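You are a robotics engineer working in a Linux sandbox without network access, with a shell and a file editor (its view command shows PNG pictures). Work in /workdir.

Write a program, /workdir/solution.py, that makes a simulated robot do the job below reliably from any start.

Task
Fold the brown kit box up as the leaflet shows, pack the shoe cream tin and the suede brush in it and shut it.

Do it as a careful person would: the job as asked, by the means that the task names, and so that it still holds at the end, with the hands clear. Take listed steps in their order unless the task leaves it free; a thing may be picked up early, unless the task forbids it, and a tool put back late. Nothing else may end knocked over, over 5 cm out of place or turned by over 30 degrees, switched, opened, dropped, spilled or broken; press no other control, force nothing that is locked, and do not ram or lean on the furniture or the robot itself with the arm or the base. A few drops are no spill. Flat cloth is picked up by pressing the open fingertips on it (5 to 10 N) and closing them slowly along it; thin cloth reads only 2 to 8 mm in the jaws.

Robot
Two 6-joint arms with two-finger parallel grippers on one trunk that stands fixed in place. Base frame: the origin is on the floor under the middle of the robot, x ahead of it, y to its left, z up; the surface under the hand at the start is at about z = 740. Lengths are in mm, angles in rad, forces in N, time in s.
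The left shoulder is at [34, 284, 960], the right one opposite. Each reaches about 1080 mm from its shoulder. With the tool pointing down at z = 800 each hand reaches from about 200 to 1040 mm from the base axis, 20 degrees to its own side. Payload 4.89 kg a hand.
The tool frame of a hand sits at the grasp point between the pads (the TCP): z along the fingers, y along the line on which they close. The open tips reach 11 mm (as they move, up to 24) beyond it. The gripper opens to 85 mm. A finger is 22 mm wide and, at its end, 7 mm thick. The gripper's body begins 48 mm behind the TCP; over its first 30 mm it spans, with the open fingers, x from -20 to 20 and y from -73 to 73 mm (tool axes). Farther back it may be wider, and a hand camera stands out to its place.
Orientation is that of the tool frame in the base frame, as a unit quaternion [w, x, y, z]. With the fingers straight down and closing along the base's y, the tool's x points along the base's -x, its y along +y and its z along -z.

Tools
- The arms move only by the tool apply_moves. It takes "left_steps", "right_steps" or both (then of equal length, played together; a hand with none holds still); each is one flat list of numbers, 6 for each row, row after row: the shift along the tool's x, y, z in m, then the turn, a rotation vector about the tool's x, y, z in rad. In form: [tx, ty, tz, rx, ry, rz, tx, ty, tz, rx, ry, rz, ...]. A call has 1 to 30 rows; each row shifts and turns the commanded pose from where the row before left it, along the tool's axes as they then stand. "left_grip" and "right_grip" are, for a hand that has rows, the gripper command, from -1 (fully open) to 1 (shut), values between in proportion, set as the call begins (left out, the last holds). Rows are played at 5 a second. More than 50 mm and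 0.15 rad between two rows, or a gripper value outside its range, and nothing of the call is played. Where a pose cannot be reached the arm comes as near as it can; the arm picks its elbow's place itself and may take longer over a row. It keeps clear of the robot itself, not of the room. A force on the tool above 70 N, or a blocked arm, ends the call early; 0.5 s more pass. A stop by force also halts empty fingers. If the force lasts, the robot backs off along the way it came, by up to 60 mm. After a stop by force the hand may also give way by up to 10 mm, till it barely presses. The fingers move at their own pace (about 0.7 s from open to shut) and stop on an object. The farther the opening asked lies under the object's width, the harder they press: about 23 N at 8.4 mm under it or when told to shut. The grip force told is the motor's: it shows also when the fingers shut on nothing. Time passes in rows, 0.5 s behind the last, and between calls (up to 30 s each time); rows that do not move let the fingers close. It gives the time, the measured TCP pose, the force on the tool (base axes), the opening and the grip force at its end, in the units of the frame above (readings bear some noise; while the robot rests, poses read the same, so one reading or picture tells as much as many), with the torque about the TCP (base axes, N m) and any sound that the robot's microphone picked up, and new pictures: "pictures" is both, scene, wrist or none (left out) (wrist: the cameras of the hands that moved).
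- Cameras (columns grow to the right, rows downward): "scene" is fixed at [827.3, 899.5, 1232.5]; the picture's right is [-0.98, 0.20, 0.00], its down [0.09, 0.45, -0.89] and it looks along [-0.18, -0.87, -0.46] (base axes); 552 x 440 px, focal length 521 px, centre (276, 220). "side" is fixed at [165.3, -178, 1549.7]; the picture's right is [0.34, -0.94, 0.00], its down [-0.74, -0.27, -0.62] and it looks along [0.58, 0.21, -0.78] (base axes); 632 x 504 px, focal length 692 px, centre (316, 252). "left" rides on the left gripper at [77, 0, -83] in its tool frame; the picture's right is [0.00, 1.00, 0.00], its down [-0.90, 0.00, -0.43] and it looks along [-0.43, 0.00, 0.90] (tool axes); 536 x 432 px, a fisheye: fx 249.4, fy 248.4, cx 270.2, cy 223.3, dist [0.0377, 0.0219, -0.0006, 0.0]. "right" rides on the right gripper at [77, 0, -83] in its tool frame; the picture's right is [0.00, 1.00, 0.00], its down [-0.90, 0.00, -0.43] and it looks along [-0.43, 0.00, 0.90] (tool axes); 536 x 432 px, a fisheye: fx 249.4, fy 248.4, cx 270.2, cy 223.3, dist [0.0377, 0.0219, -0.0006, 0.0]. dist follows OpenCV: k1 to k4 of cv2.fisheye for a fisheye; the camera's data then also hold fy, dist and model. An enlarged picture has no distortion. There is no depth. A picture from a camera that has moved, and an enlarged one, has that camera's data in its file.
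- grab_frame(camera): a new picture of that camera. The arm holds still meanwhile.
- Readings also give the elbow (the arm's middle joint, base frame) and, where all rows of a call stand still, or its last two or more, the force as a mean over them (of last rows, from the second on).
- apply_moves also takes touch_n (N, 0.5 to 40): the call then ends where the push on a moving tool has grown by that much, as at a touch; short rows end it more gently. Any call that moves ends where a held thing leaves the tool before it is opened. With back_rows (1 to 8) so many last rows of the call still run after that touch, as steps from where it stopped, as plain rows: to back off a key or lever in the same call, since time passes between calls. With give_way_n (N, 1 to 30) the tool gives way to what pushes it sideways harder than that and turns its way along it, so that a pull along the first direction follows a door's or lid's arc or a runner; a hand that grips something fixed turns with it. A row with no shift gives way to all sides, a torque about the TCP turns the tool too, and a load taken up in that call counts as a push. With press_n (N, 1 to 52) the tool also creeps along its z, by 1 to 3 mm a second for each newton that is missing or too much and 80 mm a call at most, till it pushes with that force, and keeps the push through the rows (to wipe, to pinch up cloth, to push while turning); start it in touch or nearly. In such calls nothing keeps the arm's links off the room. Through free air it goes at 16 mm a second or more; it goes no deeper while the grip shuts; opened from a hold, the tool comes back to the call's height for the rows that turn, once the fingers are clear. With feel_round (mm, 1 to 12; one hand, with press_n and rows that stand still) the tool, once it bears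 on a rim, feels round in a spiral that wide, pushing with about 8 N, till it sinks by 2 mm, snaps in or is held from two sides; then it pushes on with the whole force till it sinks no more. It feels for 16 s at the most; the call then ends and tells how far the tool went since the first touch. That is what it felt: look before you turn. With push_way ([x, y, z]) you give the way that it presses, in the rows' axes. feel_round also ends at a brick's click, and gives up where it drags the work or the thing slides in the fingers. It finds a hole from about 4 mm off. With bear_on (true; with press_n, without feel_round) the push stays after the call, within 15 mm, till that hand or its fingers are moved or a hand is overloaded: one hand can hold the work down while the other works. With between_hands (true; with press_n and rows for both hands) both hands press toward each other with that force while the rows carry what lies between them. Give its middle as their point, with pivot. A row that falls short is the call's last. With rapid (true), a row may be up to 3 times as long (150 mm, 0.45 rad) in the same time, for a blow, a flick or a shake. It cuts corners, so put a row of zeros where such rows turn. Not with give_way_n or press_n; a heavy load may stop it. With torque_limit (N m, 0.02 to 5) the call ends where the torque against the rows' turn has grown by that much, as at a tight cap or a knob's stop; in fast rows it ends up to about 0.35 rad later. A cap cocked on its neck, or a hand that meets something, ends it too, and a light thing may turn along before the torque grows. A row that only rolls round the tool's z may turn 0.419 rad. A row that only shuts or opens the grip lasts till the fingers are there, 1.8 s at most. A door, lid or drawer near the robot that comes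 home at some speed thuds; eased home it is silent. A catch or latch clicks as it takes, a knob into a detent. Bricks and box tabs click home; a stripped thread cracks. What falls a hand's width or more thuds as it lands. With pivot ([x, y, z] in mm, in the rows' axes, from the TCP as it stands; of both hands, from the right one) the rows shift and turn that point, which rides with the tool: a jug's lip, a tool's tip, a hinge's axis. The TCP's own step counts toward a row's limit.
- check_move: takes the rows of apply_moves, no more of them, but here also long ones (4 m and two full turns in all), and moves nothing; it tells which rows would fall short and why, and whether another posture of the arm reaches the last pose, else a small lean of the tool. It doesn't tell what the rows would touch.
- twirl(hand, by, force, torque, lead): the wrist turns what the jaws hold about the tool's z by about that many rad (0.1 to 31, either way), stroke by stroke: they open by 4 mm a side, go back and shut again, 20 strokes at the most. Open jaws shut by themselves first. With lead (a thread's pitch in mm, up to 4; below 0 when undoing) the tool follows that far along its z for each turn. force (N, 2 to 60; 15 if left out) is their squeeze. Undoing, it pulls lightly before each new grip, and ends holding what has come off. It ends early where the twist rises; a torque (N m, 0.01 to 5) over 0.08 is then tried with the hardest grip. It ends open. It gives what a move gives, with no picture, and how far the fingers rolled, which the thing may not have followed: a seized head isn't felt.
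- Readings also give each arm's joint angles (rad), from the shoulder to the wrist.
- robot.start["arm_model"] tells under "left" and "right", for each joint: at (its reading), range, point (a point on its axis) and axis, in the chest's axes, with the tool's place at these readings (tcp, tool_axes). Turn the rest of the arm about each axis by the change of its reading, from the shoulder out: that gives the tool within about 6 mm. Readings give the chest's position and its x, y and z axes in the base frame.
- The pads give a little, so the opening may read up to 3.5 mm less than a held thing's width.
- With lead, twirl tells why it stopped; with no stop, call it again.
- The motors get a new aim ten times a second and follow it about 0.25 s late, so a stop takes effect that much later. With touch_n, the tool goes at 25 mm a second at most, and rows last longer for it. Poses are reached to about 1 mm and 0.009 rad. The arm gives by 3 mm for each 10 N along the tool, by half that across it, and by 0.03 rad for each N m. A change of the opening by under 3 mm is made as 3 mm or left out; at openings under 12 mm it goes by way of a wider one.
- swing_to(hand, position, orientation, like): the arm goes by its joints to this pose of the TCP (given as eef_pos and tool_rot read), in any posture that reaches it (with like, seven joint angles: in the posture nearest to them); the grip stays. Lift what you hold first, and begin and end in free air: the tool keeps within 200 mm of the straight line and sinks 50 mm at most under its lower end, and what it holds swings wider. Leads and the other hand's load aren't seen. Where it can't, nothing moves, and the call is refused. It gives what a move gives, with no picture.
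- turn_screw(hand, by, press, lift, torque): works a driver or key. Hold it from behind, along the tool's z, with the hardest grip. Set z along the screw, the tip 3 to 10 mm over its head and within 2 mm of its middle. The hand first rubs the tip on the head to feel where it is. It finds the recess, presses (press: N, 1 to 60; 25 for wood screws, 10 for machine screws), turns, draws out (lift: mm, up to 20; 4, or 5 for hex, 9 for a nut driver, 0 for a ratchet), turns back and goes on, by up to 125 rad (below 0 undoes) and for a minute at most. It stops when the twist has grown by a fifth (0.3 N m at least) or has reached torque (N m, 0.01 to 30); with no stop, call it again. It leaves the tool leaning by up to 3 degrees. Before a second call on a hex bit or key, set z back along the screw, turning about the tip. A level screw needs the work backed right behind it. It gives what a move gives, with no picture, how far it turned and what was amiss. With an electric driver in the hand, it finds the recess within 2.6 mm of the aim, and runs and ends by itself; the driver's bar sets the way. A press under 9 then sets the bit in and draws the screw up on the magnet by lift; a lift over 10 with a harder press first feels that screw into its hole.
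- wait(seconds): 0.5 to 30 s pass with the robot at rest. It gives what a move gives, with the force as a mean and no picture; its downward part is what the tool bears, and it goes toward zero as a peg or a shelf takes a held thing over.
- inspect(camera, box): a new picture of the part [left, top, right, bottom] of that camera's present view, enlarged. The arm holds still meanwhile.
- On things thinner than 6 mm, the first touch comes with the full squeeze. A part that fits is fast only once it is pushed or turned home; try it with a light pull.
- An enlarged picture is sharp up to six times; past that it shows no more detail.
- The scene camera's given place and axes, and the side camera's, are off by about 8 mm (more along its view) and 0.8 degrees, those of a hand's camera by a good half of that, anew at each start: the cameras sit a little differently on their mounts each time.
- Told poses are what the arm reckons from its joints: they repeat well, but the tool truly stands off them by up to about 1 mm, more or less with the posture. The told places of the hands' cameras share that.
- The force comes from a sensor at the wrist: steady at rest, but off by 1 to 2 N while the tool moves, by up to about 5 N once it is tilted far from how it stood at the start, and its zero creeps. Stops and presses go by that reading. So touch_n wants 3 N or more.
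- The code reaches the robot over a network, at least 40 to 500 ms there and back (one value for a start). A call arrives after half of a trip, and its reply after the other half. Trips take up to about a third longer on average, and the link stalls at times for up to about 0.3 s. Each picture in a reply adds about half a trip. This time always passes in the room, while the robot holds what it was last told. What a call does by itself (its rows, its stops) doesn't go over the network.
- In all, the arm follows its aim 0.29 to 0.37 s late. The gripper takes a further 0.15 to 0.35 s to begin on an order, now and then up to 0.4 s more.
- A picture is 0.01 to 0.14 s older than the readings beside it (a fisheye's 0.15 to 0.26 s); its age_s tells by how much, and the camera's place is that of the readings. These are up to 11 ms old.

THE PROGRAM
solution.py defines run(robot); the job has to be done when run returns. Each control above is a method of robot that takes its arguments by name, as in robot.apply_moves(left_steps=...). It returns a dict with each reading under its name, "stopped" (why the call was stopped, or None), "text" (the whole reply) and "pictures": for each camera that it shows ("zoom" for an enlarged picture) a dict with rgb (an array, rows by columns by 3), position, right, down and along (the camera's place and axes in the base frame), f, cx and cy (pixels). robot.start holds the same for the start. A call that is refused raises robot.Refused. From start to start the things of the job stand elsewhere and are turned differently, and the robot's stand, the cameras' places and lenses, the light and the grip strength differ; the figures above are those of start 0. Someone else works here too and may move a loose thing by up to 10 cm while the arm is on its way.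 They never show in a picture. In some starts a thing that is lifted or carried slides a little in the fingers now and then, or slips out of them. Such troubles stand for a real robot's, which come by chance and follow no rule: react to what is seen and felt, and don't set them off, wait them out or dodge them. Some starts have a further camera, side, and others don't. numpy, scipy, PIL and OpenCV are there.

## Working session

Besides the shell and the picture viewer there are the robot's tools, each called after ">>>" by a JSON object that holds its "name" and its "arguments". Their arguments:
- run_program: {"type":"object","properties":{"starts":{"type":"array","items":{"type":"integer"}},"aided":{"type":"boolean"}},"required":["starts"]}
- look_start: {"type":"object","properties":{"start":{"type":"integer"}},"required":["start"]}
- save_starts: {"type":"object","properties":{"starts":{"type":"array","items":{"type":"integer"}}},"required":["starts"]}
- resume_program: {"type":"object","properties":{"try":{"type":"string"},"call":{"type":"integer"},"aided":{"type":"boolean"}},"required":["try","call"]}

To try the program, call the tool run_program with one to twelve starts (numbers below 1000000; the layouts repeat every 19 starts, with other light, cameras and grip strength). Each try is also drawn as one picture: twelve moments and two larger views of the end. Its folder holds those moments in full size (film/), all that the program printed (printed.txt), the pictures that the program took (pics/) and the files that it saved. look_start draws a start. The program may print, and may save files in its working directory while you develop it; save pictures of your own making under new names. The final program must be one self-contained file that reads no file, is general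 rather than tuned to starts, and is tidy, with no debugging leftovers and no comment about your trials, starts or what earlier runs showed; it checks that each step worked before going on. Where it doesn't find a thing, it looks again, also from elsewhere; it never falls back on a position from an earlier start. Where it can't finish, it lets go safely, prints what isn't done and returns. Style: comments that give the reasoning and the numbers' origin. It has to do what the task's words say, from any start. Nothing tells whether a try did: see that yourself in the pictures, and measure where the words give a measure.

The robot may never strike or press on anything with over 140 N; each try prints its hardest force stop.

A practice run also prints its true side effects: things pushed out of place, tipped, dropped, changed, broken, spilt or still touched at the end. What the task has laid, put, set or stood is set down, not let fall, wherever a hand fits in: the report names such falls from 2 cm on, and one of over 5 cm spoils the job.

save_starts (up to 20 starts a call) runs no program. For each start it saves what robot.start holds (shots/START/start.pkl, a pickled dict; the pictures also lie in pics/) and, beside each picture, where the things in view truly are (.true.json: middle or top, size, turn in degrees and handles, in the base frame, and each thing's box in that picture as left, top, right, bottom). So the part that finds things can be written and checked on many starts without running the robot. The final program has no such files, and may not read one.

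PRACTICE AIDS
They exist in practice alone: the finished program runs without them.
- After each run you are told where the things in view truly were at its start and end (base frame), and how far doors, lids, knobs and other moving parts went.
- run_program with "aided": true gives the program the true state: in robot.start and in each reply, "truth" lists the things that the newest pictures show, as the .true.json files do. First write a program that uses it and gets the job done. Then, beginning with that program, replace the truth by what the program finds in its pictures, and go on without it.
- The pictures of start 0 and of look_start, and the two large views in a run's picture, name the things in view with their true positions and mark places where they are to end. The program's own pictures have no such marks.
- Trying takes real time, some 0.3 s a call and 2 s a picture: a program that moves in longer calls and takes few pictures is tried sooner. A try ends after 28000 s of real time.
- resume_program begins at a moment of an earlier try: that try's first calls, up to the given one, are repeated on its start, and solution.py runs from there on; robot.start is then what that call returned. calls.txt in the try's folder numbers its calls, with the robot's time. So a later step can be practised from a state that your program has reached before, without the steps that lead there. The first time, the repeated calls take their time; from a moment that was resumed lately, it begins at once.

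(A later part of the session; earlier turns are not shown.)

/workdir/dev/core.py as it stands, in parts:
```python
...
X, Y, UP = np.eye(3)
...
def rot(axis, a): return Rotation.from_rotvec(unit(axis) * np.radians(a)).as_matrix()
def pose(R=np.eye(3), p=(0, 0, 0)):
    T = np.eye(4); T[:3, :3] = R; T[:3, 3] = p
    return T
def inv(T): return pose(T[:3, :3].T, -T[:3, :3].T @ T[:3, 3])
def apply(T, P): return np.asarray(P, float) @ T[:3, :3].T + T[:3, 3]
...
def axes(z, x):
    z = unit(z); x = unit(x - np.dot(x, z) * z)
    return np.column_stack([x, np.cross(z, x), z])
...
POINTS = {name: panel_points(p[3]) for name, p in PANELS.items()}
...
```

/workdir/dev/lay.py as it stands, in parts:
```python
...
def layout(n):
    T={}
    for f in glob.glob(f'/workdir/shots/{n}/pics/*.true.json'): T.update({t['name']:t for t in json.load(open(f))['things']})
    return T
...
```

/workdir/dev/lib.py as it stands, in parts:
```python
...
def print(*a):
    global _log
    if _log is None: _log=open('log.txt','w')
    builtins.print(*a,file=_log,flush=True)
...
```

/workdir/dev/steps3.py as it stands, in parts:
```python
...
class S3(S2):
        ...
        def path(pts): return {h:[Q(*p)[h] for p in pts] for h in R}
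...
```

```bash
cd /workdir && cat dev/aid.py dev/lib.py dev/lay.py && cat solution.py
```

```text
from core import *
from lib import print,fmt,SHORT,yaw,zoom
import lay
class Aid:
    hide=(); n=0; cam='side'
    def setup(s,n0=0,start=6,**angles):
        s.n=n0; s.truth={}; s.fresh=set(); s.angles.update({k.replace('_',' '):v for k,v in angles.items()})
        s.note(s.robot.start); T=lay.layout(start%19); t=T.get('leaflet')
        if t:
            u=heading(t['yaw']); n=np.cross(UP,u); c=np.array([*t['centre'][:2],740])
            if n@(c-[*T['brown kit box']['centre'][:2],740])<0: n,u=-n,-u
            s.leaflet=pose(np.column_stack([u,n,UP]),c-n*96.5)
        s.look()
    def note(s,r):
        if r.get('truth'):
            s.fresh={t['name'] for t in r['truth']}; s.truth.update({t['name']:t for t in r['truth']})
    def call(s,name,**k):
        s.n+=1; r=super().call(name,**k); s.note(r)
        ex=[l for l in r['text'].split('\n') if not l.startswith(('left_','right_','chest','time_s','stopped in','stops so far')) and 'joints allow' not in l]
        if name=='apply_moves' and (r['stopped'] or ex): print(f'   [{s.n}]',(r['stopped'] or '')[:90],' | '.join(ex)[:110])
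        if r.get('pictures'): s.cams={**getattr(s,'cams',{}),**r['pictures']}
        return r
    def true(s):
        A=dict(s.angles); A.update({n[14:]:t['now'] for n,t in s.truth.items() if 'now' in t and n in s.fresh})
        F=panel_frames(A,s.root); P=[];Q=[]
        for n,(par,h,o,_) in PANELS.items():
            if n in('left side','right side','front wall','back wall','lid','lid flap') and 'brown kit box '+n in s.fresh:
                P.append(apply(F[n],[*h,1.35])[:2]); Q.append(s.truth['brown kit box '+n]['pivot'][:2])
        if len(P)<2: return s.box,A
        P=np.array(P,float); Q=np.array(Q,float); p=P-P.mean(0); q=Q-Q.mean(0)
        R=rot(UP,np.degrees(np.arctan2((p[:,0]*q[:,1]-p[:,1]*q[:,0]).sum(),(p*q).sum())))
        return pose(R,[*(Q.mean(0)-R[:2,:2]@P.mean(0)),740]),A
    def look(s,*a,**k):
        s.call('grab_frame',camera=s.cam); s.box,s.angles=s.true()
    def log(s,tag,h=None):
        x=''
        for hh in (HANDS if h=='both' else [h] if h else []):
            x+=' '+hh[0].upper()+fmt(apply(inv(s.box)@s.at(hh),[0,0,24]))+' F'+fmt(s.force(hh))
        B,A=s.true(); D=inv(s.box)@B
        print(f'[{s.n}]',tag,x,' '.join(f'{SHORT[n]}={a:.0f}' for n,a in sorted(A.items()) if abs(a)>.6 and SHORT[n] not in s.hide and 'brown kit box '+n in s.fresh),'d',fmt([*D[:2,3],yaw(D)]),'t',s.truth['brown kit box']['tilt'])
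    def zoom(s,p,mm,cam='side'):
        s.r=s.robot; s.robot.start.setdefault('pictures',{}); return zoom(s,cam,apply(s.box,p),mm)
TRAY=dict(left_side=90,right_side=90,left_front_ear=90,right_front_ear=90,left_back_ear=90,right_back_ear=90,front_wall=90,wall_top=85,inner_wall=95)
import numpy as np, json, pickle
from scipy.spatial.transform import Rotation as Rot
np.set_printoptions(precision=1, suppress=True, linewidth=200)
def unit(v): v=np.asarray(v,float); return v/np.linalg.norm(v)
def pose(R=np.eye(3),p=(0,0,0)):
    T=np.eye(4); T[:3,:3]=R; T[:3,3]=p; return T
def rot(axis,deg): return Rot.from_rotvec(unit(axis)*np.radians(deg)).as_matrix()
def inv(T): return pose(T[:3,:3].T,-T[:3,:3].T@T[:3,3])
def quat2R(q): return Rot.from_quat([q[1],q[2],q[3],q[0]]).as_matrix()
def R2quat(R): q=Rot.from_matrix(R).as_quat(); return [q[3],q[0],q[1],q[2]]
def axes(z,x):
    z=unit(z); x=unit(np.asarray(x,float)-np.dot(x,z)*z); return np.column_stack([x,np.cross(z,x),z])
def between(A,B,s):
    r=Rot.from_matrix(A[:3,:3].T@B[:3,:3]).as_rotvec()
    return pose(A[:3,:3]@Rot.from_rotvec(r*s).as_matrix(),A[:3,3]+(B[:3,3]-A[:3,3])*s)
def dist(A,B):
    return np.linalg.norm(A[:3,3]-B[:3,3]), Rot.from_matrix(A[:3,:3].T@B[:3,:3]).magnitude()
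def row(A,B):
    D=inv(A)@B
    return list(D[:3,3]/1000)+list(Rot.from_matrix(D[:3,:3]).as_rotvec())
SHORT={'left side':'LS','right side':'RS','left front ear':'LFE','right front ear':'RFE','left back ear':'LBE','right back ear':'RBE','front wall':'FW','wall top':'WT','inner wall':'IW','back wall':'BW','lid':'LID','lid flap':'FLAP','left lid wing':'LW','right lid wing':'RW'}
class Bot:
    def __init__(s,robot):
        s.r=robot; s.last=dict(robot.start); s.truth={}
        s.note(robot.start)
        s.cmd={h:s.at(h) for h in('left','right')}
        s.n=0
    def note(s,r):
        s.last.update(r)
        s.fresh=set()
        for t in r.get('truth') or []:
            s.truth[t['name']]=t; s.fresh.add(t['name'])
        return r
    def call(s,name,**k):
        s.n+=1
        return s.note(getattr(s.r,name)(**k))
    def at(s,h): return pose(quat2R(s.last[h+'_tool_rot']),s.last[h+'_eef_pos'])
    def force(s,h): return np.array(s.last[h+'_ft_force'])
    def box(s):
        T=s.truth; b=T['brown kit box']; a=np.radians(b['yaw'])
        return pose(rot([0,0,1],np.degrees(a)),[b['centre'][0],b['centre'][1],740])
    hide=()
    def angles(s):
        return ' '.join(f"{SHORT[n[14:]]}={t['now']:.0f}" for n,t in sorted(s.truth.items()) if 'now' in t and n in s.fresh and abs(t['now'])>0.6 and SHORT[n[14:]] not in s.hide)
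    def show(s,tag='',cam='side'):
        s.call('grab_frame',camera=cam)
        b=s.truth['brown kit box']
        print(f'[{s.n}] {tag}:',s.angles(),'| box',b['centre'],b['yaw'],b['tilt'])
    def go(s,left=None,right=None,mm=45,rad=0.14,hold=0,quiet=False,sync=False,**k):
        """left/right: a pose or list of poses (same length) in base frame"""
        P={h:([p] if isinstance(p,np.ndarray) else list(p)) for h,p in(('left',left),('right',right)) if p is not None}
        cur={h:s.cmd[h] for h in P}; rows={h:[] for h in P}
        for i in range(len(next(iter(P.values())))):
            n=1
            for h in P:
                d,a=dist(cur[h],P[h][i]); n=max(n,int(np.ceil(d/mm-1e-6)),int(np.ceil(a/rad-1e-6)))
            for h in P:
                A=cur[h]
                for j in range(1,n+1):
                    B=between(A,P[h][i],j/n); rows[h].append(row(cur[h],B)); cur[h]=B
        for h in P: rows[h]+=[[0]*6]*hold
        N=len(next(iter(rows.values())))
        for i in range(0,N,30):
            r=s.call('apply_moves',**{h+'_steps':[float(x) for rw in rows[h][i:i+30] for x in rw] for h in P},**k)
            if r['stopped']: 
                break
        for h in P:
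            s.cmd[h]=s.at(h) if (r['stopped'] or 'press_n' in k) else cur[h]
            if sync and np.linalg.norm(s.force(h))<2.5: s.cmd[h]=s.at(h)
            d,a=dist(s.at(h),cur[h])
            if (not quiet and (d>4 or a>0.04)) or r['stopped'] or s.extra(r): print(f'   [{s.n}] {h} off {d:.1f}mm {a:.3f}rad ', (r['stopped'] or '')[:70], s.extra(r))
        return r
    def extra(s,r):
        return ' | '.join(l for l in r['text'].split('\n') if not l.startswith(('left_','right_','chest','time_s','stopped in','stops so far')) and 'joints allow' not in l)
import builtins
_log=None
def print(*a):
    global _log
    if _log is None: _log=open('log.txt','w')
    builtins.print(*a,file=_log,flush=True)
TIP=24.
def tip(R,p): return pose(R,np.array(p,float)-R[:,2]*TIP)

def fmt(v): return '('+','.join(f'{x:.1f}' for x in v)+')'
def project(c,P):
    d=np.asarray(P,float)-c['position']; x=d@c['right']; y=d@c['down']; z=d@c['along']
    if c.get('model')=='fisheye':
        r=np.hypot(x,y)+1e-9; t=np.arctan2(r,z); k=c['dist']; td=t*(1+k[0]*t**2+k[1]*t**4+k[2]*t**6+k[3]*t**8)
        return np.stack([c['cx']+c['f']*td*x/r,c['cy']+c['fy']*td*y/r],-1)
    return np.stack([c['cx']+c['f']*x/z,c['cy']+c['f']*y/z],-1)
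def zoom(b,cam,P,mm):
    c=b.r.start['pictures'].get(cam) or b.cams[cam]
    u,v=project(c,P); h=mm*c['f']/((np.asarray(P)-c['position'])@c['along'])
    H,W=c['rgb'].shape[:2]
    return b.call('inspect',camera=cam,box=[int(max(0,u-h)),int(max(0,v-h*0.8)),int(min(W,u+h)),int(min(H,v+h*0.8))])
PIV={'left side':(-96.5,0),'right side':(96.5,0),'front wall':(0,-81.7),'back wall':(0,81.7)}
def truebox(b):
    T=b.truth; P=[(0,0)]; Q=[T['brown kit box']['centre'][:2]]
    for n,p in PIV.items():
        if 'brown kit box '+n in b.fresh: P.append(p); Q.append(T['brown kit box '+n]['pivot'][:2])
    P=np.array(P,float); Q=np.array(Q,float); p=P-P.mean(0); q=Q-Q.mean(0)
    a=np.arctan2((p[:,0]*q[:,1]-p[:,1]*q[:,0]).sum(),(p*q).sum()) if len(P)>2 else np.radians(T['brown kit box']['yaw'])
    R=rot([0,0,1],np.degrees(a)); return pose(R,[*(Q.mean(0)-R[:2,:2]@P.mean(0)),740])
def yaw(B): return np.degrees(np.arctan2(B[1,0],B[0,0]))
from lib import *
import glob
def layout(n):
    T={}
    for f in glob.glob(f'/workdir/shots/{n}/pics/*.true.json'): T.update({t['name']:t for t in json.load(open(f))['things']})
    return T
if __name__=='__main__':
  import builtins
  for n in range(19):
    T=layout(n); b=T['brown kit box']; B=pose(rot([0,0,1],b['yaw']),[*b['centre'][:2],740]); o=''
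    for m in('shoe cream tin','suede brush','leaflet'):
        if m in T: p=(inv(B)@[*T[m]['centre'],1]); o+=f" {m[-5:]} ({p[0]:.0f},{p[1]:.0f}) {(T[m]['yaw']-b['yaw'])%180:.0f} abs({T[m]['centre'][0]:.0f},{T[m]['centre'][1]:.0f})"
    builtins.print(n,b['centre'][:2],b['yaw'],o,[k for k in T if 'kit box' not in k and k not in('shoe cream tin','suede brush','leaflet')])
import sys,pickle; sys.path.insert(0,'/workdir/dev')
from aid import *
class J(Aid,Folder): pass
def run(robot):
    s=J(robot); s.truth={}; s.fresh=set(); s.note(robot.start); s.box=pose(p=[0,0,-5000]); views=[]
    def at(h,p,roll):
        T=pose(upright(X),[*p,1070]); return T@pose(rot(UP,roll-ARM[h].roll(T)))
    for h in HANDS:
        A=s.at(h); s.move(h,shifted(A,UP*max(1070-A[2,3],0)))
    s.travel('right',at('right',(380,-420),0),85)
    for h in HANDS:
        k=ARM[h].side
        for p,roll in(((480,180*k),0),((600,-60*k),-90),((620,160*k),90),((650,20*k),165*k)):
            s.travel(h,at(h,p,roll),85); r=s.call('grab_frame',camera=h); views.append((h,s.at(h),r['pictures'][h]))
        s.travel(h,at(h,(380,420*k),0),85)
    s.call('grab_frame',camera='scene')
    pickle.dump((views,s.truth),open('views.pkl','wb'))
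```

```bash
cd /workdir && cat dev/steps2.py && ls runs | tail -12 && ls runs/033_start4 runs/033_start4/pics && cat dev/mont.py
```

```text
from steps import *
from arm import ARM,gap
HS=('left','right'); OTHER={'left':'right','right':'left'}
def dirv(d): return np.array([np.cos(np.radians(d)),np.sin(np.radians(d)),0])
def sn(a): return np.sin(np.radians(a))
def cs(a): return np.cos(np.radians(a))
def leaned(u,deg,cam): return axes(-(UP*cs(deg)+np.array(u,float)*sn(deg)),cam)
class S2(S):
    def leaf(s,Bl):
        t=s.truth.get('leaflet')
        if t is None: return 999
        u=dirv(t['yaw']); n=np.cross(UP,u); c=np.array([*t['centre'][:2],740])
        if n@(c-s.B[:3,3])<0: n=-n
        d=Bl[:,:3]-(c-n*96.5); a=np.abs(d@u)-210; f=d[:,2]*sn(27)-(d@n)*cs(27); z=d[:,2]-265; bk=d@n-193
        m=np.column_stack([a,f,z,bk]); return (np.where(m.max(1)>0,np.linalg.norm(np.maximum(m,0),axis=1),m.max(1))-Bl[:,3]).min()
    def margin(s,plan,w={},why=False):
        n=max(len(v) for v in plan.values()); m={}
        Bs={h:[ARM[h].balls(T,w.get(h,0)) for T in plan[h]] for h in plan}
        for h in Bs:
            m[h+' roll']=min(172-abs(b[1]) for b in Bs[h])*2; m[h+' reach']=min(b[2] for b in Bs[h])-10; m[h+' leaf']=min(s.leaf(b[0]) for b in Bs[h])
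        if len(Bs)==2: m['gap']=min(gap(Bs['left'][min(i,len(Bs['left'])-1)][0],Bs['right'][min(i,len(Bs['right'])-1)][0]) for i in range(n))
        k=min(m,key=m.get)
        return (k,round(m[k])) if why else m[k]
    def best(s,opts,w={},enough=25):
        """opts: (cost, plan, payload)"""
        sc=[min(s.margin(p,w),enough)-c-0.01*sum(abs(ARM[h].solve(p[h][0])[5]) for h in p) for c,p,_ in opts]; i=int(np.argmax(sc))
        print('   plan',i,'of',len(opts),s.margin(opts[i][1],w,True)); return opts[i][2]
    def holders(s,h,pts,u,leans=(0,12,24)):
        for p in pts:
            for ln in leans:
                for cam in range(0,360,45):
                    R=leaned(u,ln,dirv(cam))
                    low=np.array([11*np.sign(round(-R[2,0],3)),5.7*np.sign(round(-R[2,1],3)),24])
                    yield ln*0.2,s.P(R,[*p,T],low)
    def bear(s,h,H,N):
        s.go(**{h:pose(H[:3,:3],H[:3,3]+UP*1.5)},hold=1)
        s.call('apply_moves',**{h+'_steps':[0.]*30},press_n=N,bear_on=True,push_way=list(map(float,-H[2,:3]))); s.cmd[h]=s.at(h); s.st('bear',h)
    def unbear(s,h,up=60):
        A=s.at(h); s.cmd[h]=A; s.go(**{h:pose(A[:3,:3],A[:3,3]+UP*up)},hold=2,sync=True)
    def above(s,H,z): return pose(H[:3,:3],H[:3,3]+UP*z)
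    def pair(s,hx,L,y,top,rho):
        s.loc(); R={'left':axes(-UP,-X),'right':axes(-UP,X)}; sg={'left':-1,'right':1}; dz={'left':0,'right':0}
        def Q(r,z): return {h:s.P(R[h],(sg[h]*(hx+r+11),y,z+dz[h])) for h in R}
        def path(pts): return {h:[Q(*p)[h] for p in pts] for h in R}
        def ar(a): return rho*cs(a)+1.35*sn(a), 1.35+rho*sn(a)-1.35*cs(a)
        print('   pair',s.margin(path([(L+8,0),ar(top)]),why=True))
        s.travel(grips=dict(left=1,right=1),**Q(L+8,30))
        s.go(**Q(L+8,3),hold=2,sync=True)
        s.go(**Q(L+8,-1.5),mm=3,hold=2)
        for h in R: dz[h]=s.at(h)[2,3]-24-740
        s.go(**path([(L+8,.3),(L+2,.3),(L-3,.3)]),mm=3,hold=2); s.st('squeeze','both')
        s.go(**path([(L*cs(a)+1.35*sn(a)-ov,.3+L*sn(a)) for a,ov in((2,3),(5,5),(9,7.5),(14,8),(19,8),(24,8),(28,8),(32,8))]),mm=4,hold=2); s.st('pass1','both')
        s.go(**path([(L*cs(a)-ov,.3+L*sn(a)) for a,ov in((30,0),(20,-1),(12,-2))]+[(L+6,L*sn(12)),(L+6,.5)]),mm=12,hold=1); s.st('off','both')
        s.go(**path([(L-3,.5),(L*cs(20)-4,L*sn(20)-8),(L*cs(30)-4,L*sn(30)-9),(L*cs(40)-3,L*sn(40)-12)]),mm=4,hold=1); s.st('pass2','both')
        s.go(**path([(L*cs(55),L*sn(55)-17),(L*cs(70),rho-8)]+[ar(a) for a in np.linspace(90,top,6)]),mm=6,hold=4); s.st('over','both')
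        s.go(**path([ar(a) for a in np.linspace(top,60,6)]+[(L*cs(55)+4,ar(60)[1]),(L*cs(55)+4,90)]),mm=14,hold=2); s.st('rest','both')
    def ears(s,sx,top=160):
        s.loc(); opts=[]
        def Q(R,sy,a,z=12,rho=38):
            d=np.array([-sx*sn(a),sy*cs(a),0]); n=np.array([sx*cs(a),sy*sn(a),0])
            return s.P(R,np.array([sx*(96.5+3),sy*78.2,z])+d*rho+n*(1.35+11*abs(n[0])+5.7*abs(n[1])))
        w='right' if sx>0 else 'left'; hh=OTHER[w]
        for cam in(sx*X,-sx*X):
            R=axes(-UP,cam); W=[Q(R,sy,a) for sy in(-1,1) for a in(-30,90,top)]
            for c,H in s.holders(hh,[(-sx*55,0)],-sx*X): opts.append((c,{w:W,hh:[H]},(R,H)))
        R,H=s.best(opts)
        s.travel(grips={w:1,hh:1},**{w:Q(R,-1,-32,75),hh:s.above(H,20)}); s.bear(hh,H,25); s.loc()
        for sy in(-1,1):
            s.go(**{w:[Q(R,sy,-32,75),Q(R,sy,-32)]})
            s.go(**{w:[Q(R,sy,a) for a in np.linspace(-10,top,14)]},mm=12,hold=3); s.st('eartop',w)
            s.go(**{w:[Q(R,sy,a) for a in np.linspace(top,65,6)]+[Q(R,sy,65,75)]},mm=20,hold=1); s.st('earrest',w)
        s.unbear(hh,100)
    def pry(s,w,Q,u,L,passes):
        s.go(**{w:Q(L+8,3)},hold=2,sync=True); s.go(**{w:Q(L+8,-1.5)},mm=3,hold=2); dz=s.at(w)[2,3]-764+.1
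        r=L+3; push=lambda: s.force(w)@(s.B[:3,:3]@u)
        for N,arc,extra in passes:
            s.go(**{w:[Q(r+4,dz),Q(r,dz)]},mm=3,hold=2)
            for i in range(8):
                if push()>N-1.5: break
                r-=np.clip((N-push())/3.5,.7,3); s.go(**{w:Q(r,dz)},hold=2)
            s.st(f'seated {r-L:.1f}',w)
            A=lambda a,e:Q(r-L*(1-cs(a))+1.35*sn(a)-e,dz+L*sn(a))
            s.go(**{w:[A(a,extra*min(1,a/20)) for a in arc]},mm=6,hold=2); s.st('pass',w)
            s.go(**{w:[A(a,extra*min(1,a/20)-2) for a in np.linspace(arc[-1],arc[-1]*.3,5)]+[Q(r+10,L*sn(arc[-1]*.3))]},mm=10,hold=1); s.st('off',w)
            r+=3
    def bear(s,h,H,N,approach=True):
        if approach: s.go(**{h:pose(H[:3,:3],H[:3,3]+UP*1.5)},hold=1)
        inward=unit([*(SH[h]-H[:2,3]),0])
        s.call('apply_moves',**{h+'_steps':[0.]*30},press_n=N,bear_on=True,push_way=list(map(float,H[:3,:3].T@unit(-UP+0.22*inward)))); s.cmd[h]=s.at(h); s.st('bear',h)
    def front(s):
        s.loc(); opts=[]; L=104.1; W=50
        def Q(R,x,r,z,w=0): return s.P(R,(x,-81.7-r-11,z),(0,0,tiplen(w)))
        def K(R,sy,x,y,z,w=W): return s.P(R,(x,y,z),(0,sy*w/2,tiplen(w)))
        for w in HS:
            hh=OTHER[w]
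            for sx in(-1,1):
                for ch in(Y,-Y):
                    H=s.P(leaned(-sx*X,1.5,ch),(sx*96.5,30,4))
                    for c1 in(90,-90):
                        for turn in(90,-90):
                            R1,R2=axes(-UP,dirv(c1)),axes(-UP,dirv(c1+turn)); sy=np.sign(R2[1,1]); xp=sy*R1[0,1]*W/2-sx*10
                            Wp=[Q(R1,sx*16,L+8,0),Q(R1,-sx*10,-45,55,W),K(axes(-UP,dirv(c1+turn/2)),sy,xp,-43,55),K(R2,sy,xp,-40,55),K(R2,sy,xp,-50,17)]
                            opts.append((0,{w:Wp,hh:[H]},(w,hh,sx,c1,turn,sy,xp,H)))
        w,hh,sx,c1,turn,sy,xp,H=s.best(opts,dict(left=W,right=W)); R1,R2=axes(-UP,dirv(c1)),axes(-UP,dirv(c1+turn))
        s.travel(grips={w:1,hh:gripfor(45)},**{w:Q(R1,sx*16,L+8,30),hh:s.above(H,70)})
        s.go(**{hh:H},hold=1); s.go(**{hh:H},hold=4,**{hh+'_grip':1}); s.st('pinched',hh)
        s.bear(hh,H,35,False); s.loc()
        s.pry(w,lambda r,z:Q(R1,sx*16,r,z),-Y,L,((12,(2,10,16,21),3),(9,(2,10,20,30,40,50,55),3))); s.loc()
        x=-sx*10
        s.go(**{w:Q(R1,x,L+8,22,W)},hold=3,**{w+'_grip':gripfor(W)})
        s.go(**{w:[Q(R1,x,L*cs(a)+1.35,L*sn(a)-10,W) for a in(25,40,55,70,85)]},mm=10,hold=1); s.st('up',w)
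        for f in(0,15,30,45,60,75,90):
            cy,cz=-81.7+3*sn(f),52.35+3*(1-f/90); rho=42
            s.go(**{w:Q(R1,x,-81.7-(cy+rho*sn(f)-1.35*cs(f)),cz+rho*cs(f)+1.35*sn(f),W)},mm=8,hold=1); s.st(f'roll {f}',w)
        s.go(**{w:[K(axes(-UP,dirv(c1+turn*t)),sy,xp,-48+8*t,53.7) for t in np.linspace(0,1,7)]},hold=1); s.st('swivel',w)
        for ww,y,z in((50,-40,42),(44,-41,36),(38,-46,28),(30,-54,20),(20,-64,16),(0,-78.4,16)):
            s.go(**{w:K(R2,sy,xp,y,z,ww)},mm=5,hold=3,**{w+'_grip':gripfor(ww)}); s.st(f'close {s.last[w+"_gripper_width"]}',w)
        s.show()
        s.go(**{w:s.cmd[w]},hold=3,**{w+'_grip':gripfor(35)}); s.st('opened',w)
        s.go(**{w:s.above(s.cmd[w],90)},hold=1)
        s.cmd[hh]=s.at(hh); s.go(**{hh:s.above(s.cmd[hh],3)},hold=3,**{hh+'_grip':gripfor(35)}); s.unbear(hh,120); s.show()
def tiplen(w): return 24-0.92*(56.9-np.sqrt(57.15**2-(w/2-5)**2))
def gripfor(w): return 1-w/42.5
026_start6
027_start6
028_start6
029_start6
030_start6
031_start6
032_start6
033_start10
033_start13
033_start18
033_start4
033_start8
runs/033_start4:
calls.txt
film
film.png
pics
printed.txt
solution.py
views.pkl

runs/033_start4/pics:
000_left.json
000_left.png
000_right.json
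000_right.png
000_scene.json
000_scene.png
000_side.json
000_side.png
006_left.json
006_left.png
009_left.json
009_left.png
012_left.json
012_left.png
014_left.json
014_left.png
020_right.json
020_right.png
022_right.json
022_right.png
027_right.json
027_right.png
031_right.json
031_right.png
035_scene.json
035_scene.png
#!/usr/bin/env python3
"""mont.py out cols scale files..."""
import sys,os
from PIL import Image, ImageDraw
out,cols,sc=sys.argv[1],int(sys.argv[2]),float(sys.argv[3]); fs=sys.argv[4:]
ims=[Image.open(f).convert('RGB') for f in fs]
ims=[i.resize((int(i.width*sc),int(i.height*sc)),Image.LANCZOS) for i in ims]
w=max(i.width for i in ims); h=max(i.height for i in ims)
W=Image.new('RGB',(w*cols,h*((len(ims)+cols-1)//cols)))
for k,(i,f) in enumerate(zip(ims,fs)):
    ImageDraw.Draw(i).text((3,3),os.path.basename(f)[:-4],fill='red'); W.paste(i,(w*(k%cols),h*(k//cols)))
W.save(out)
```

```bash
cd /workdir && python3 dev/mont.py tmp/m.png 4 0.75 runs/033_start4/pics/0{06,09,12,14}_left.png runs/033_start4/pics/0{20,22,27,31}_right.png runs/033_start4/pics/035_scene.png runs/033_start4/pics/000_side.png
```

```text
(no output)
```

View /workdir/tmp/m.png

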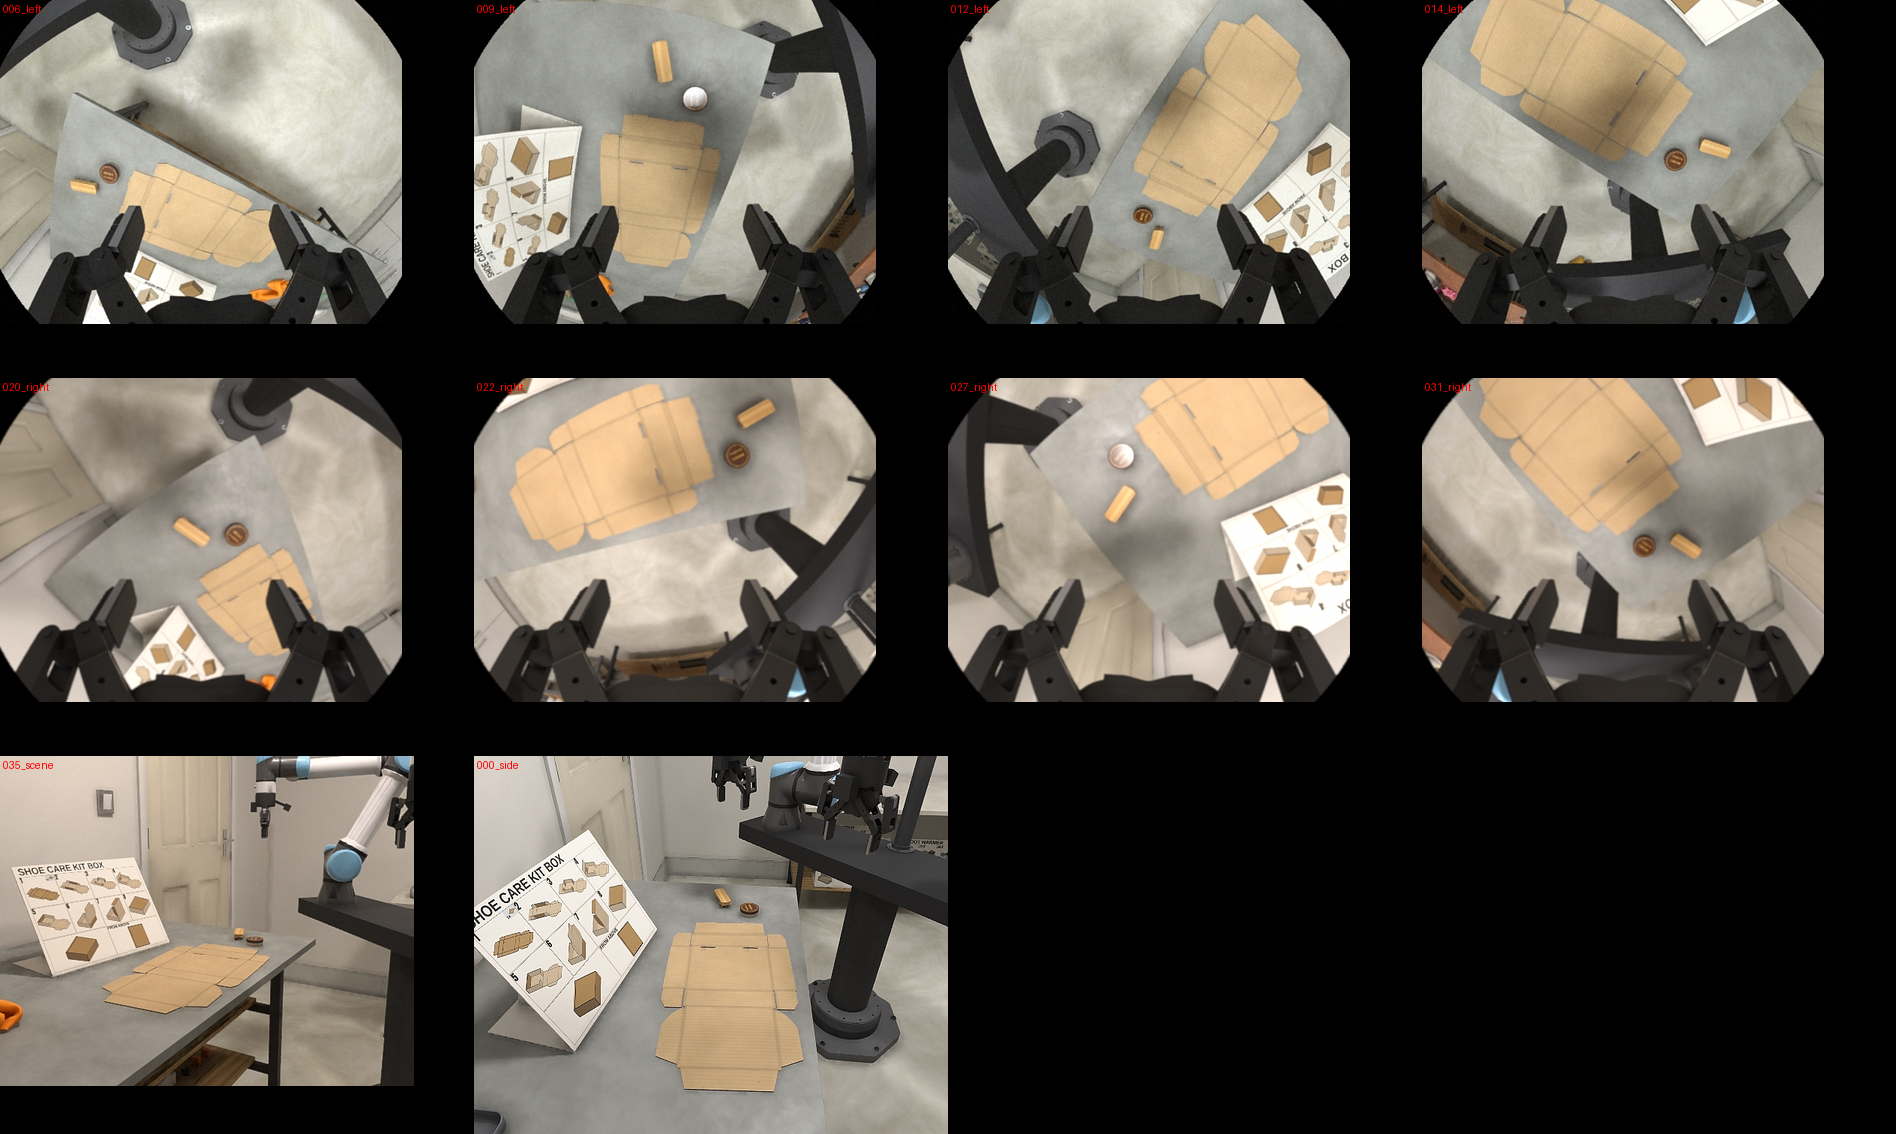

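```bash
cd /workdir && ls shots | tr '\n' ' '; for i in $(seq 0 18); do ls shots/$i/pics | grep -c side.png; done | tr '\n' ' '; python3 dev/mont.py tmp/m.png 5 0.68 $(for i in $(seq 0 18); do echo shots/$i/pics/000_scene.png; done)
```

```text
0 1 10 11 12 13 14 15 16 17 18 2 3 4 5 6 7 8 9 1 1 1 1 1 1 1 1 1 1 1 1 1 1 1 1 1 1 1 
```

View /workdir/tmp/m.png

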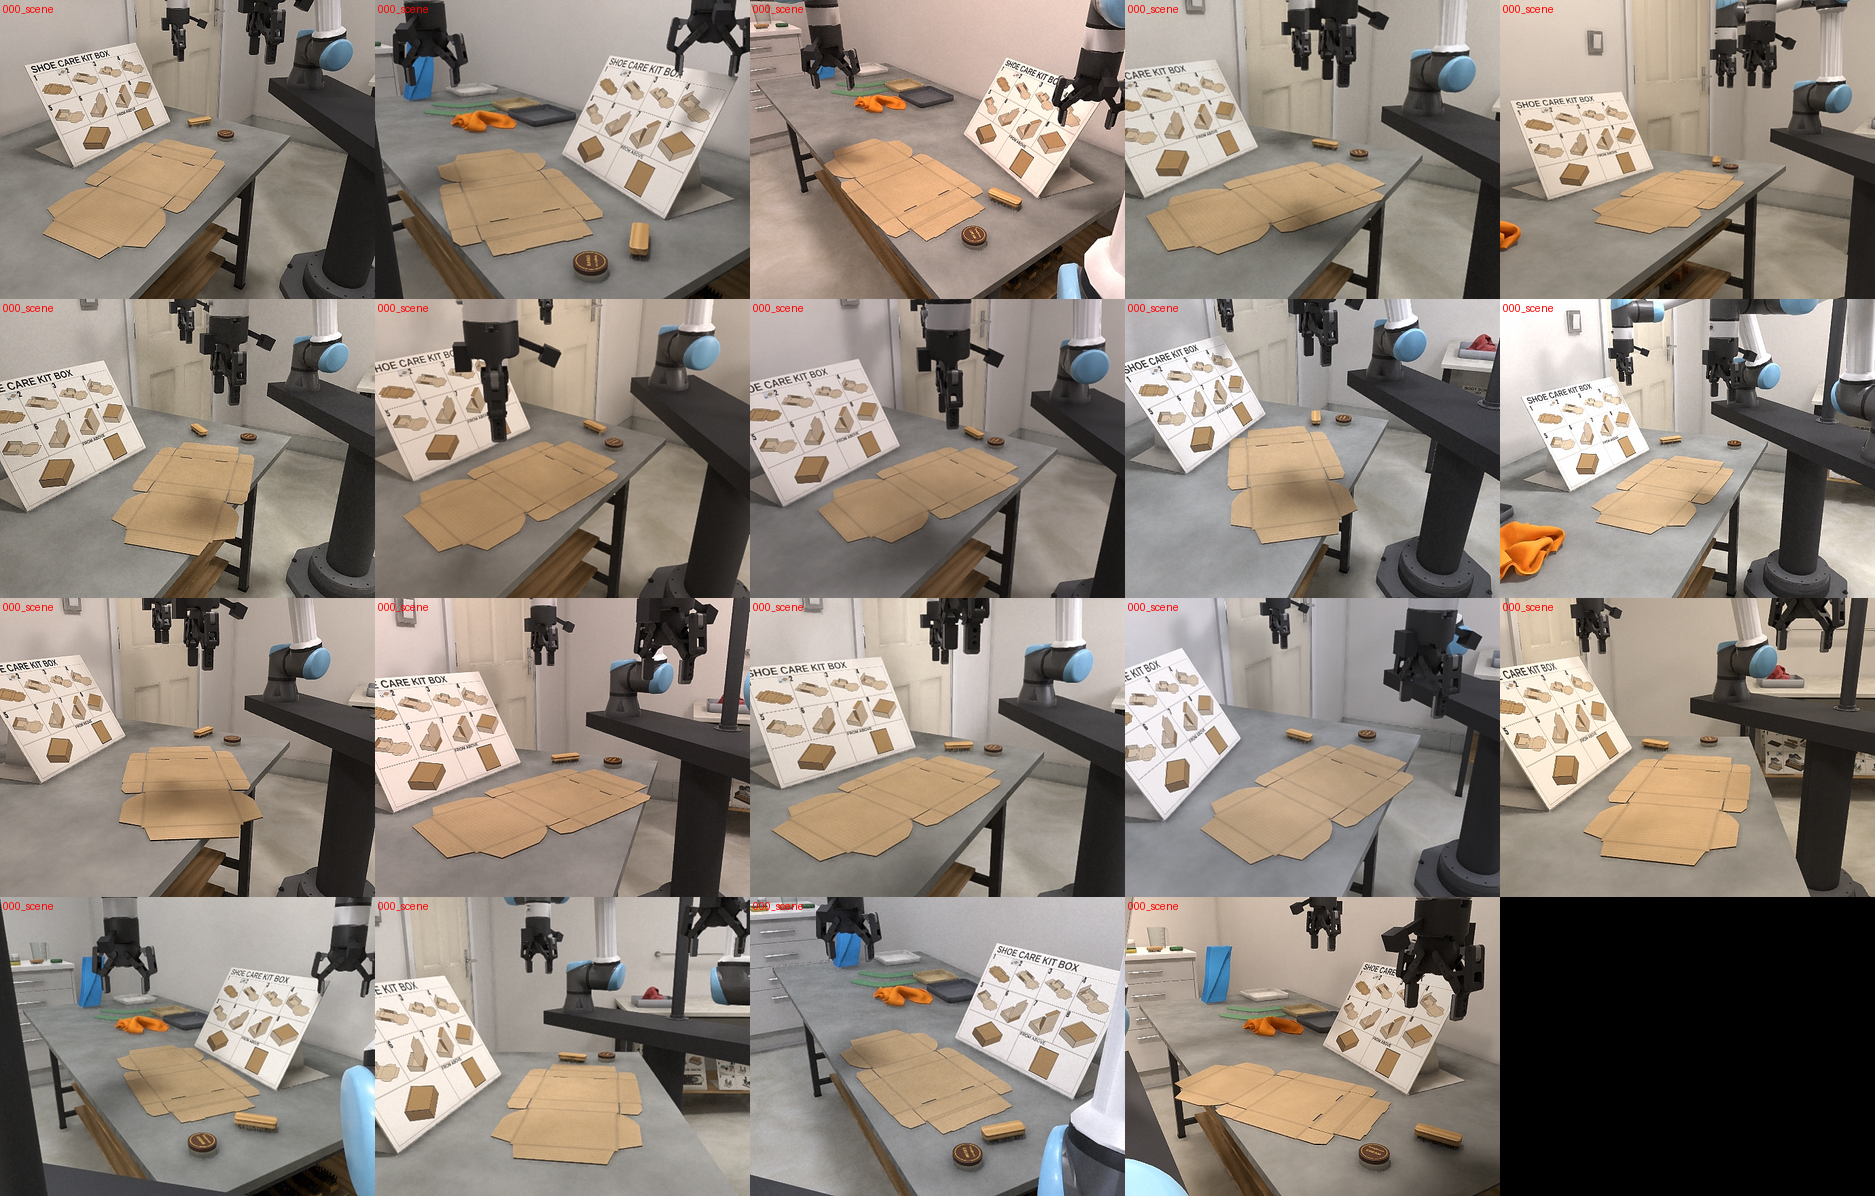

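```bash
cd /workdir && cat tmp/fake.py tmp/feas.py; python3 - <<'E'
import pickle,numpy as np
v,t=pickle.load(open('runs/033_start4/views.pkl','rb'))
print({k:(x if k!='rgb' else x.shape) for k,x in v[0][2].items()})
for k in ('brown kit box','shoe cream tin','suede brush','leaflet','brown kit box lid'): print(t.get(k))
s=pickle.load(open('shots/4/start.pkl','rb')); print(s.keys()); print({k:(x if k!='rgb' else x.shape) for k,x in s['pictures']['scene'].items()})
for n in range(19):
    import sys; sys.path.insert(0,'dev'); import lay
    T=lay.layout(n); print(T['brown kit box']['centre'][2],end=' ')
E
```

```text
import sys,time; sys.path.insert(0,'/workdir/dev')
from core import *
import lay
class Fake:
    def __init__(s):
        s.start={h+'_'+k:v for h in HANDS for k,v in dict(eef_pos=[500,250*ARM[h].side,1070],tool_rot=[0,0,1,0],ft_force=[0,0,0],gripper_width=85).items()}
    def apply_moves(s,**k):
        for h in HANDS:
            if h+'_steps' in k:
                w,x,y,z=s.start[h+'_tool_rot']; T=pose(Rotation.from_quat([x,y,z,w]).as_matrix(),s.start[h+'_eef_pos'])
                for r in np.reshape(k[h+'_steps'],(-1,6)): T=T@pose(Rotation.from_rotvec(r[3:]).as_matrix(),r[:3]*1000)
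                q=Rotation.from_matrix(T[:3,:3]).as_quat(); s.start[h+'_tool_rot']=[q[3],*q[:3]]; s.start[h+'_eef_pos']=T[:3,3]
        return dict(s.start,text='',stopped=None)
class F(Folder):
    def log(s,t,h=None):
        if t.startswith('plan'): print(t,round(time.process_time(),1))
    def look(s): pass
if __name__=='__main__':
    s=F(Fake()); s.box=pose(rot(UP,-55),[626,90,740]); t=lay.layout(6)['leaflet']; u=heading(t['yaw']); n=np.cross(UP,u); s.leaflet=pose(np.column_stack([u,n,UP]),np.array([843,-138,740])-n*96.5)
    s.angles={n:90 for n in PANELS if 'lid' not in n and n!='back wall'}
    s.rock_up(); s.angles["back wall"]=42; s.box=shifted(s.box,s.box[:3,:3]@[-40,-70,0])
    s.crease('right lid wing',43,0,[(-20,215)],166); s.crease('left lid wing',43,0,[(20,215)],166); s.crease('lid flap',43,0,[(0,190)],166)
from fake import *
class Stop(Exception): pass
class G(F):
    def team(s,a,b,what):
        m,p=s.choose(a,b); s.res=(m,p); raise Stop
def desc(s,p):
    if p is None: return ''
    (w,R),(h,H)=p; Hb=(inv(s.box)@H)
    return f'{w[0]} lean{np.degrees(np.arccos(-R[2,2])):.0f}/{np.degrees(np.arccos(min(1,-Hb[2,2]))):.0f}'
def t(s,f,*a):
    try: f(*a)
    except Stop: return f'{max(-99,s.res[0]):4.0f} {desc(s,s.res[1]):13s}'
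if __name__=='__main__':
  for ya in(-30,-45,-60,-75):
   for c in((626,90),(560,20),(500,-40),(440,-100)):
    s=G(Fake()); s.box=pose(rot(UP,ya),[*c,740])
    s.angles={n:90 for n in PANELS if 'lid' not in n and n!='back wall'}; s.root='lid'; s.angles['back wall']=42
    print(ya,c,t(s,s.crease,'right lid wing',43,0,[(-20,215)],166),t(s,s.crease,'left lid wing',43,0,[(20,215)],166),t(s,s.crease,'lid flap',43,0,[(0,190)],166))
{'position': array([ 405.7,  198.2, 1152.4]), 'right': array([0.2341, 0.9722, 0.0019]), 'down': array([ 0.879 , -0.2124,  0.4269]), 'along': array([ 0.4154, -0.0984, -0.9043]), 'f': 249.4, 'cx': 270.2, 'cy': 223.3, 'fy': 248.4, 'dist': array([ 0.0377,  0.0219, -0.0006,  0.    ]), 'model': 'fisheye', 'age_s': 0.193, 'rgb': (432, 536, 3)}
{'name': 'brown kit box', 'centre': [746.0, 65.0, 741.0], 'size': [193.0, 163.0, 3.0], 'yaw': -41.0, 'tilt': 0, 'foot_top_z': [740.0, 743.0]}
{'name': 'shoe cream tin', 'centre': [542.0, -84.0, 750.0], 'size': [54.0, 54.0, 21.0], 'yaw': -118.0, 'tilt': 0, 'foot_top_z': [740.0, 761.0]}
{'name': 'suede brush', 'centre': [559.0, -184.0, 752.0], 'size': [85.0, 30.0, 24.0], 'yaw': 67.0, 'tilt': 0, 'foot_top_z': [740.0, 764.0]}
None
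{'name': 'brown kit box lid', 'centre': [882.0, 223.0, 741.0], 'moves': 'turns', 'axis': [0.76, -0.65, 0.0], 'pivot': [832.0, 165.0, 741.0], 'now': 0.0, 'shut_open': [90.0, 0.0]}
dict_keys(['stopped', 'text', 'time_s', 'left_eef_pos', 'left_tool_rot', 'left_ft_force', 'left_wrist_torque', 'left_gripper_width', 'left_grip_force', 'left_joint angles', 'left_elbow', 'right_eef_pos', 'right_tool_rot', 'right_ft_force', 'right_wrist_torque', 'right_gripper_width', 'right_grip_force', 'right_joint angles', 'right_elbow', 'chest position', 'chest axes', 'pictures', 'arm_model'])
{'position': array([1042.1, 1197.3, 1108.5]), 'right': array([-0.9674,  0.2532,  0.    ]), 'down': array([ 0.054 ,  0.2063, -0.977 ]), 'along': array([-0.2474, -0.9452, -0.2132]), 'f': 604.4, 'cx': 276.0, 'cy': 220.0, 'age_s': 0.024, 'rgb': (440, 552, 3)}
741.0 741.0 741.0 741.0 741.0 741.0 741.0 741.0 741.0 741.0 741.0 741.0 741.0 741.0 741.0 741.0 741.0 741.0 741.0 
```

```bash
cd /workdir && cat > dev/see.py <<'E'
from core import *
from scipy.ndimage import map_coordinates

class View:
    def __init__(s, name, picture):
        s.name, s.lens = name, picture
        s.told = pose(axes(picture['along'], picture['right']), picture['position'])
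        rgb = picture['rgb'].astype(np.float32); s.bright = rgb.mean(2)
        ratio = (rgb[..., 0] + 1) / (rgb[..., 2] + 1); lit = ratio[(s.bright > 70) & (s.bright < 235)]
        s.warm = cv2.GaussianBlur(rgb[..., 0] - np.percentile(lit, 20) * rgb[..., 2], (0, 0), 0.7)
        s.brown = s.warm / (cv2.GaussianBlur(s.bright, (0, 0), 0.7) + 20)
    def pixels(s, P, mount):
        x, y, z = np.moveaxis(apply(inv(s.told @ pose(Rotation.from_rotvec(np.radians(mount[3:])).as_matrix(), mount[:3])), P), -1, 0)
        c = s.lens; r = np.hypot(x, y) + 1e-9; t = np.arctan2(r, z)
        if c.get('model') == 'fisheye': d = t * (1 + sum(k * t ** (2 * i + 2) for i, k in enumerate(c['dist'])))
        else: d = np.tan(np.minimum(t, 1.3))
        return np.stack([c['cx'] + c['f'] * d * x / r, c['cy'] + c.get('fy', c['f']) * d * y / r], -1)
def sample(image, uv):
    flat = np.reshape(uv, (-1, 2)).T[::-1]
    return map_coordinates(image, flat, order=1, cval=0.).reshape(uv.shape[:-1])
E
cat > tmp/v1.py <<'E'
import sys,pickle; sys.path.insert(0,'dev')
from see import *
from PIL import Image
rows=[]
for n in (4,8,13,18):
    v,t=pickle.load(open(f'runs/033_start{n}/views.pkl','rb')); st=pickle.load(open(f'shots/{n}/start.pkl','rb'))
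    Vs=[View('left',v[2][2]),View('right',v[5][2]),View('scene',st['pictures']['scene'])]
    b=t['brown kit box']; B=pose(rot(UP,b['yaw']),[*b['centre'][:2],740])
    for V in Vs: print(n,V.name,np.round([np.percentile(sample(V.brown,V.pixels(apply(B,POINTS['base']),np.zeros(6))),[10,50,90]),np.percentile(sample(V.bright,V.pixels(apply(B,POINTS['base']),np.zeros(6))),[10,50,90])],2).ravel())
    rows.append(np.hstack([np.clip(V.brown[:432,:536]*300+60,0,255) for V in Vs]))
Image.fromarray(np.vstack(rows).astype(np.uint8)).resize((1206,1296)).save('tmp/m.png')
E
python3 tmp/v1.py
```

```text
4 left [  0.33   0.34   0.36 153.75 175.34 188.9 ]
4 right [  0.35   0.36   0.39 157.54 195.23 205.33]
4 scene [  0.34   0.35   0.36 158.96 170.62 175.27]
8 left [  0.34   0.36   0.37 170.34 186.74 194.74]
8 right [  0.37   0.39   0.41 123.76 137.41 151.96]
8 scene [  0.34   0.35   0.36 160.47 181.58 188.66]
13 left [  0.32   0.34   0.36 102.93 131.17 144.35]
13 right [  0.33   0.34   0.35 197.3  212.94 220.27]
13 scene [  0.33   0.34   0.35 146.97 158.02 167.98]
18 left [  0.34   0.35   0.36 140.38 150.54 155.62]
18 right [  0.35   0.37   0.38 167.28 180.69 186.14]
18 scene [  0.35   0.36   0.37 164.45 171.71 180.03]
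```

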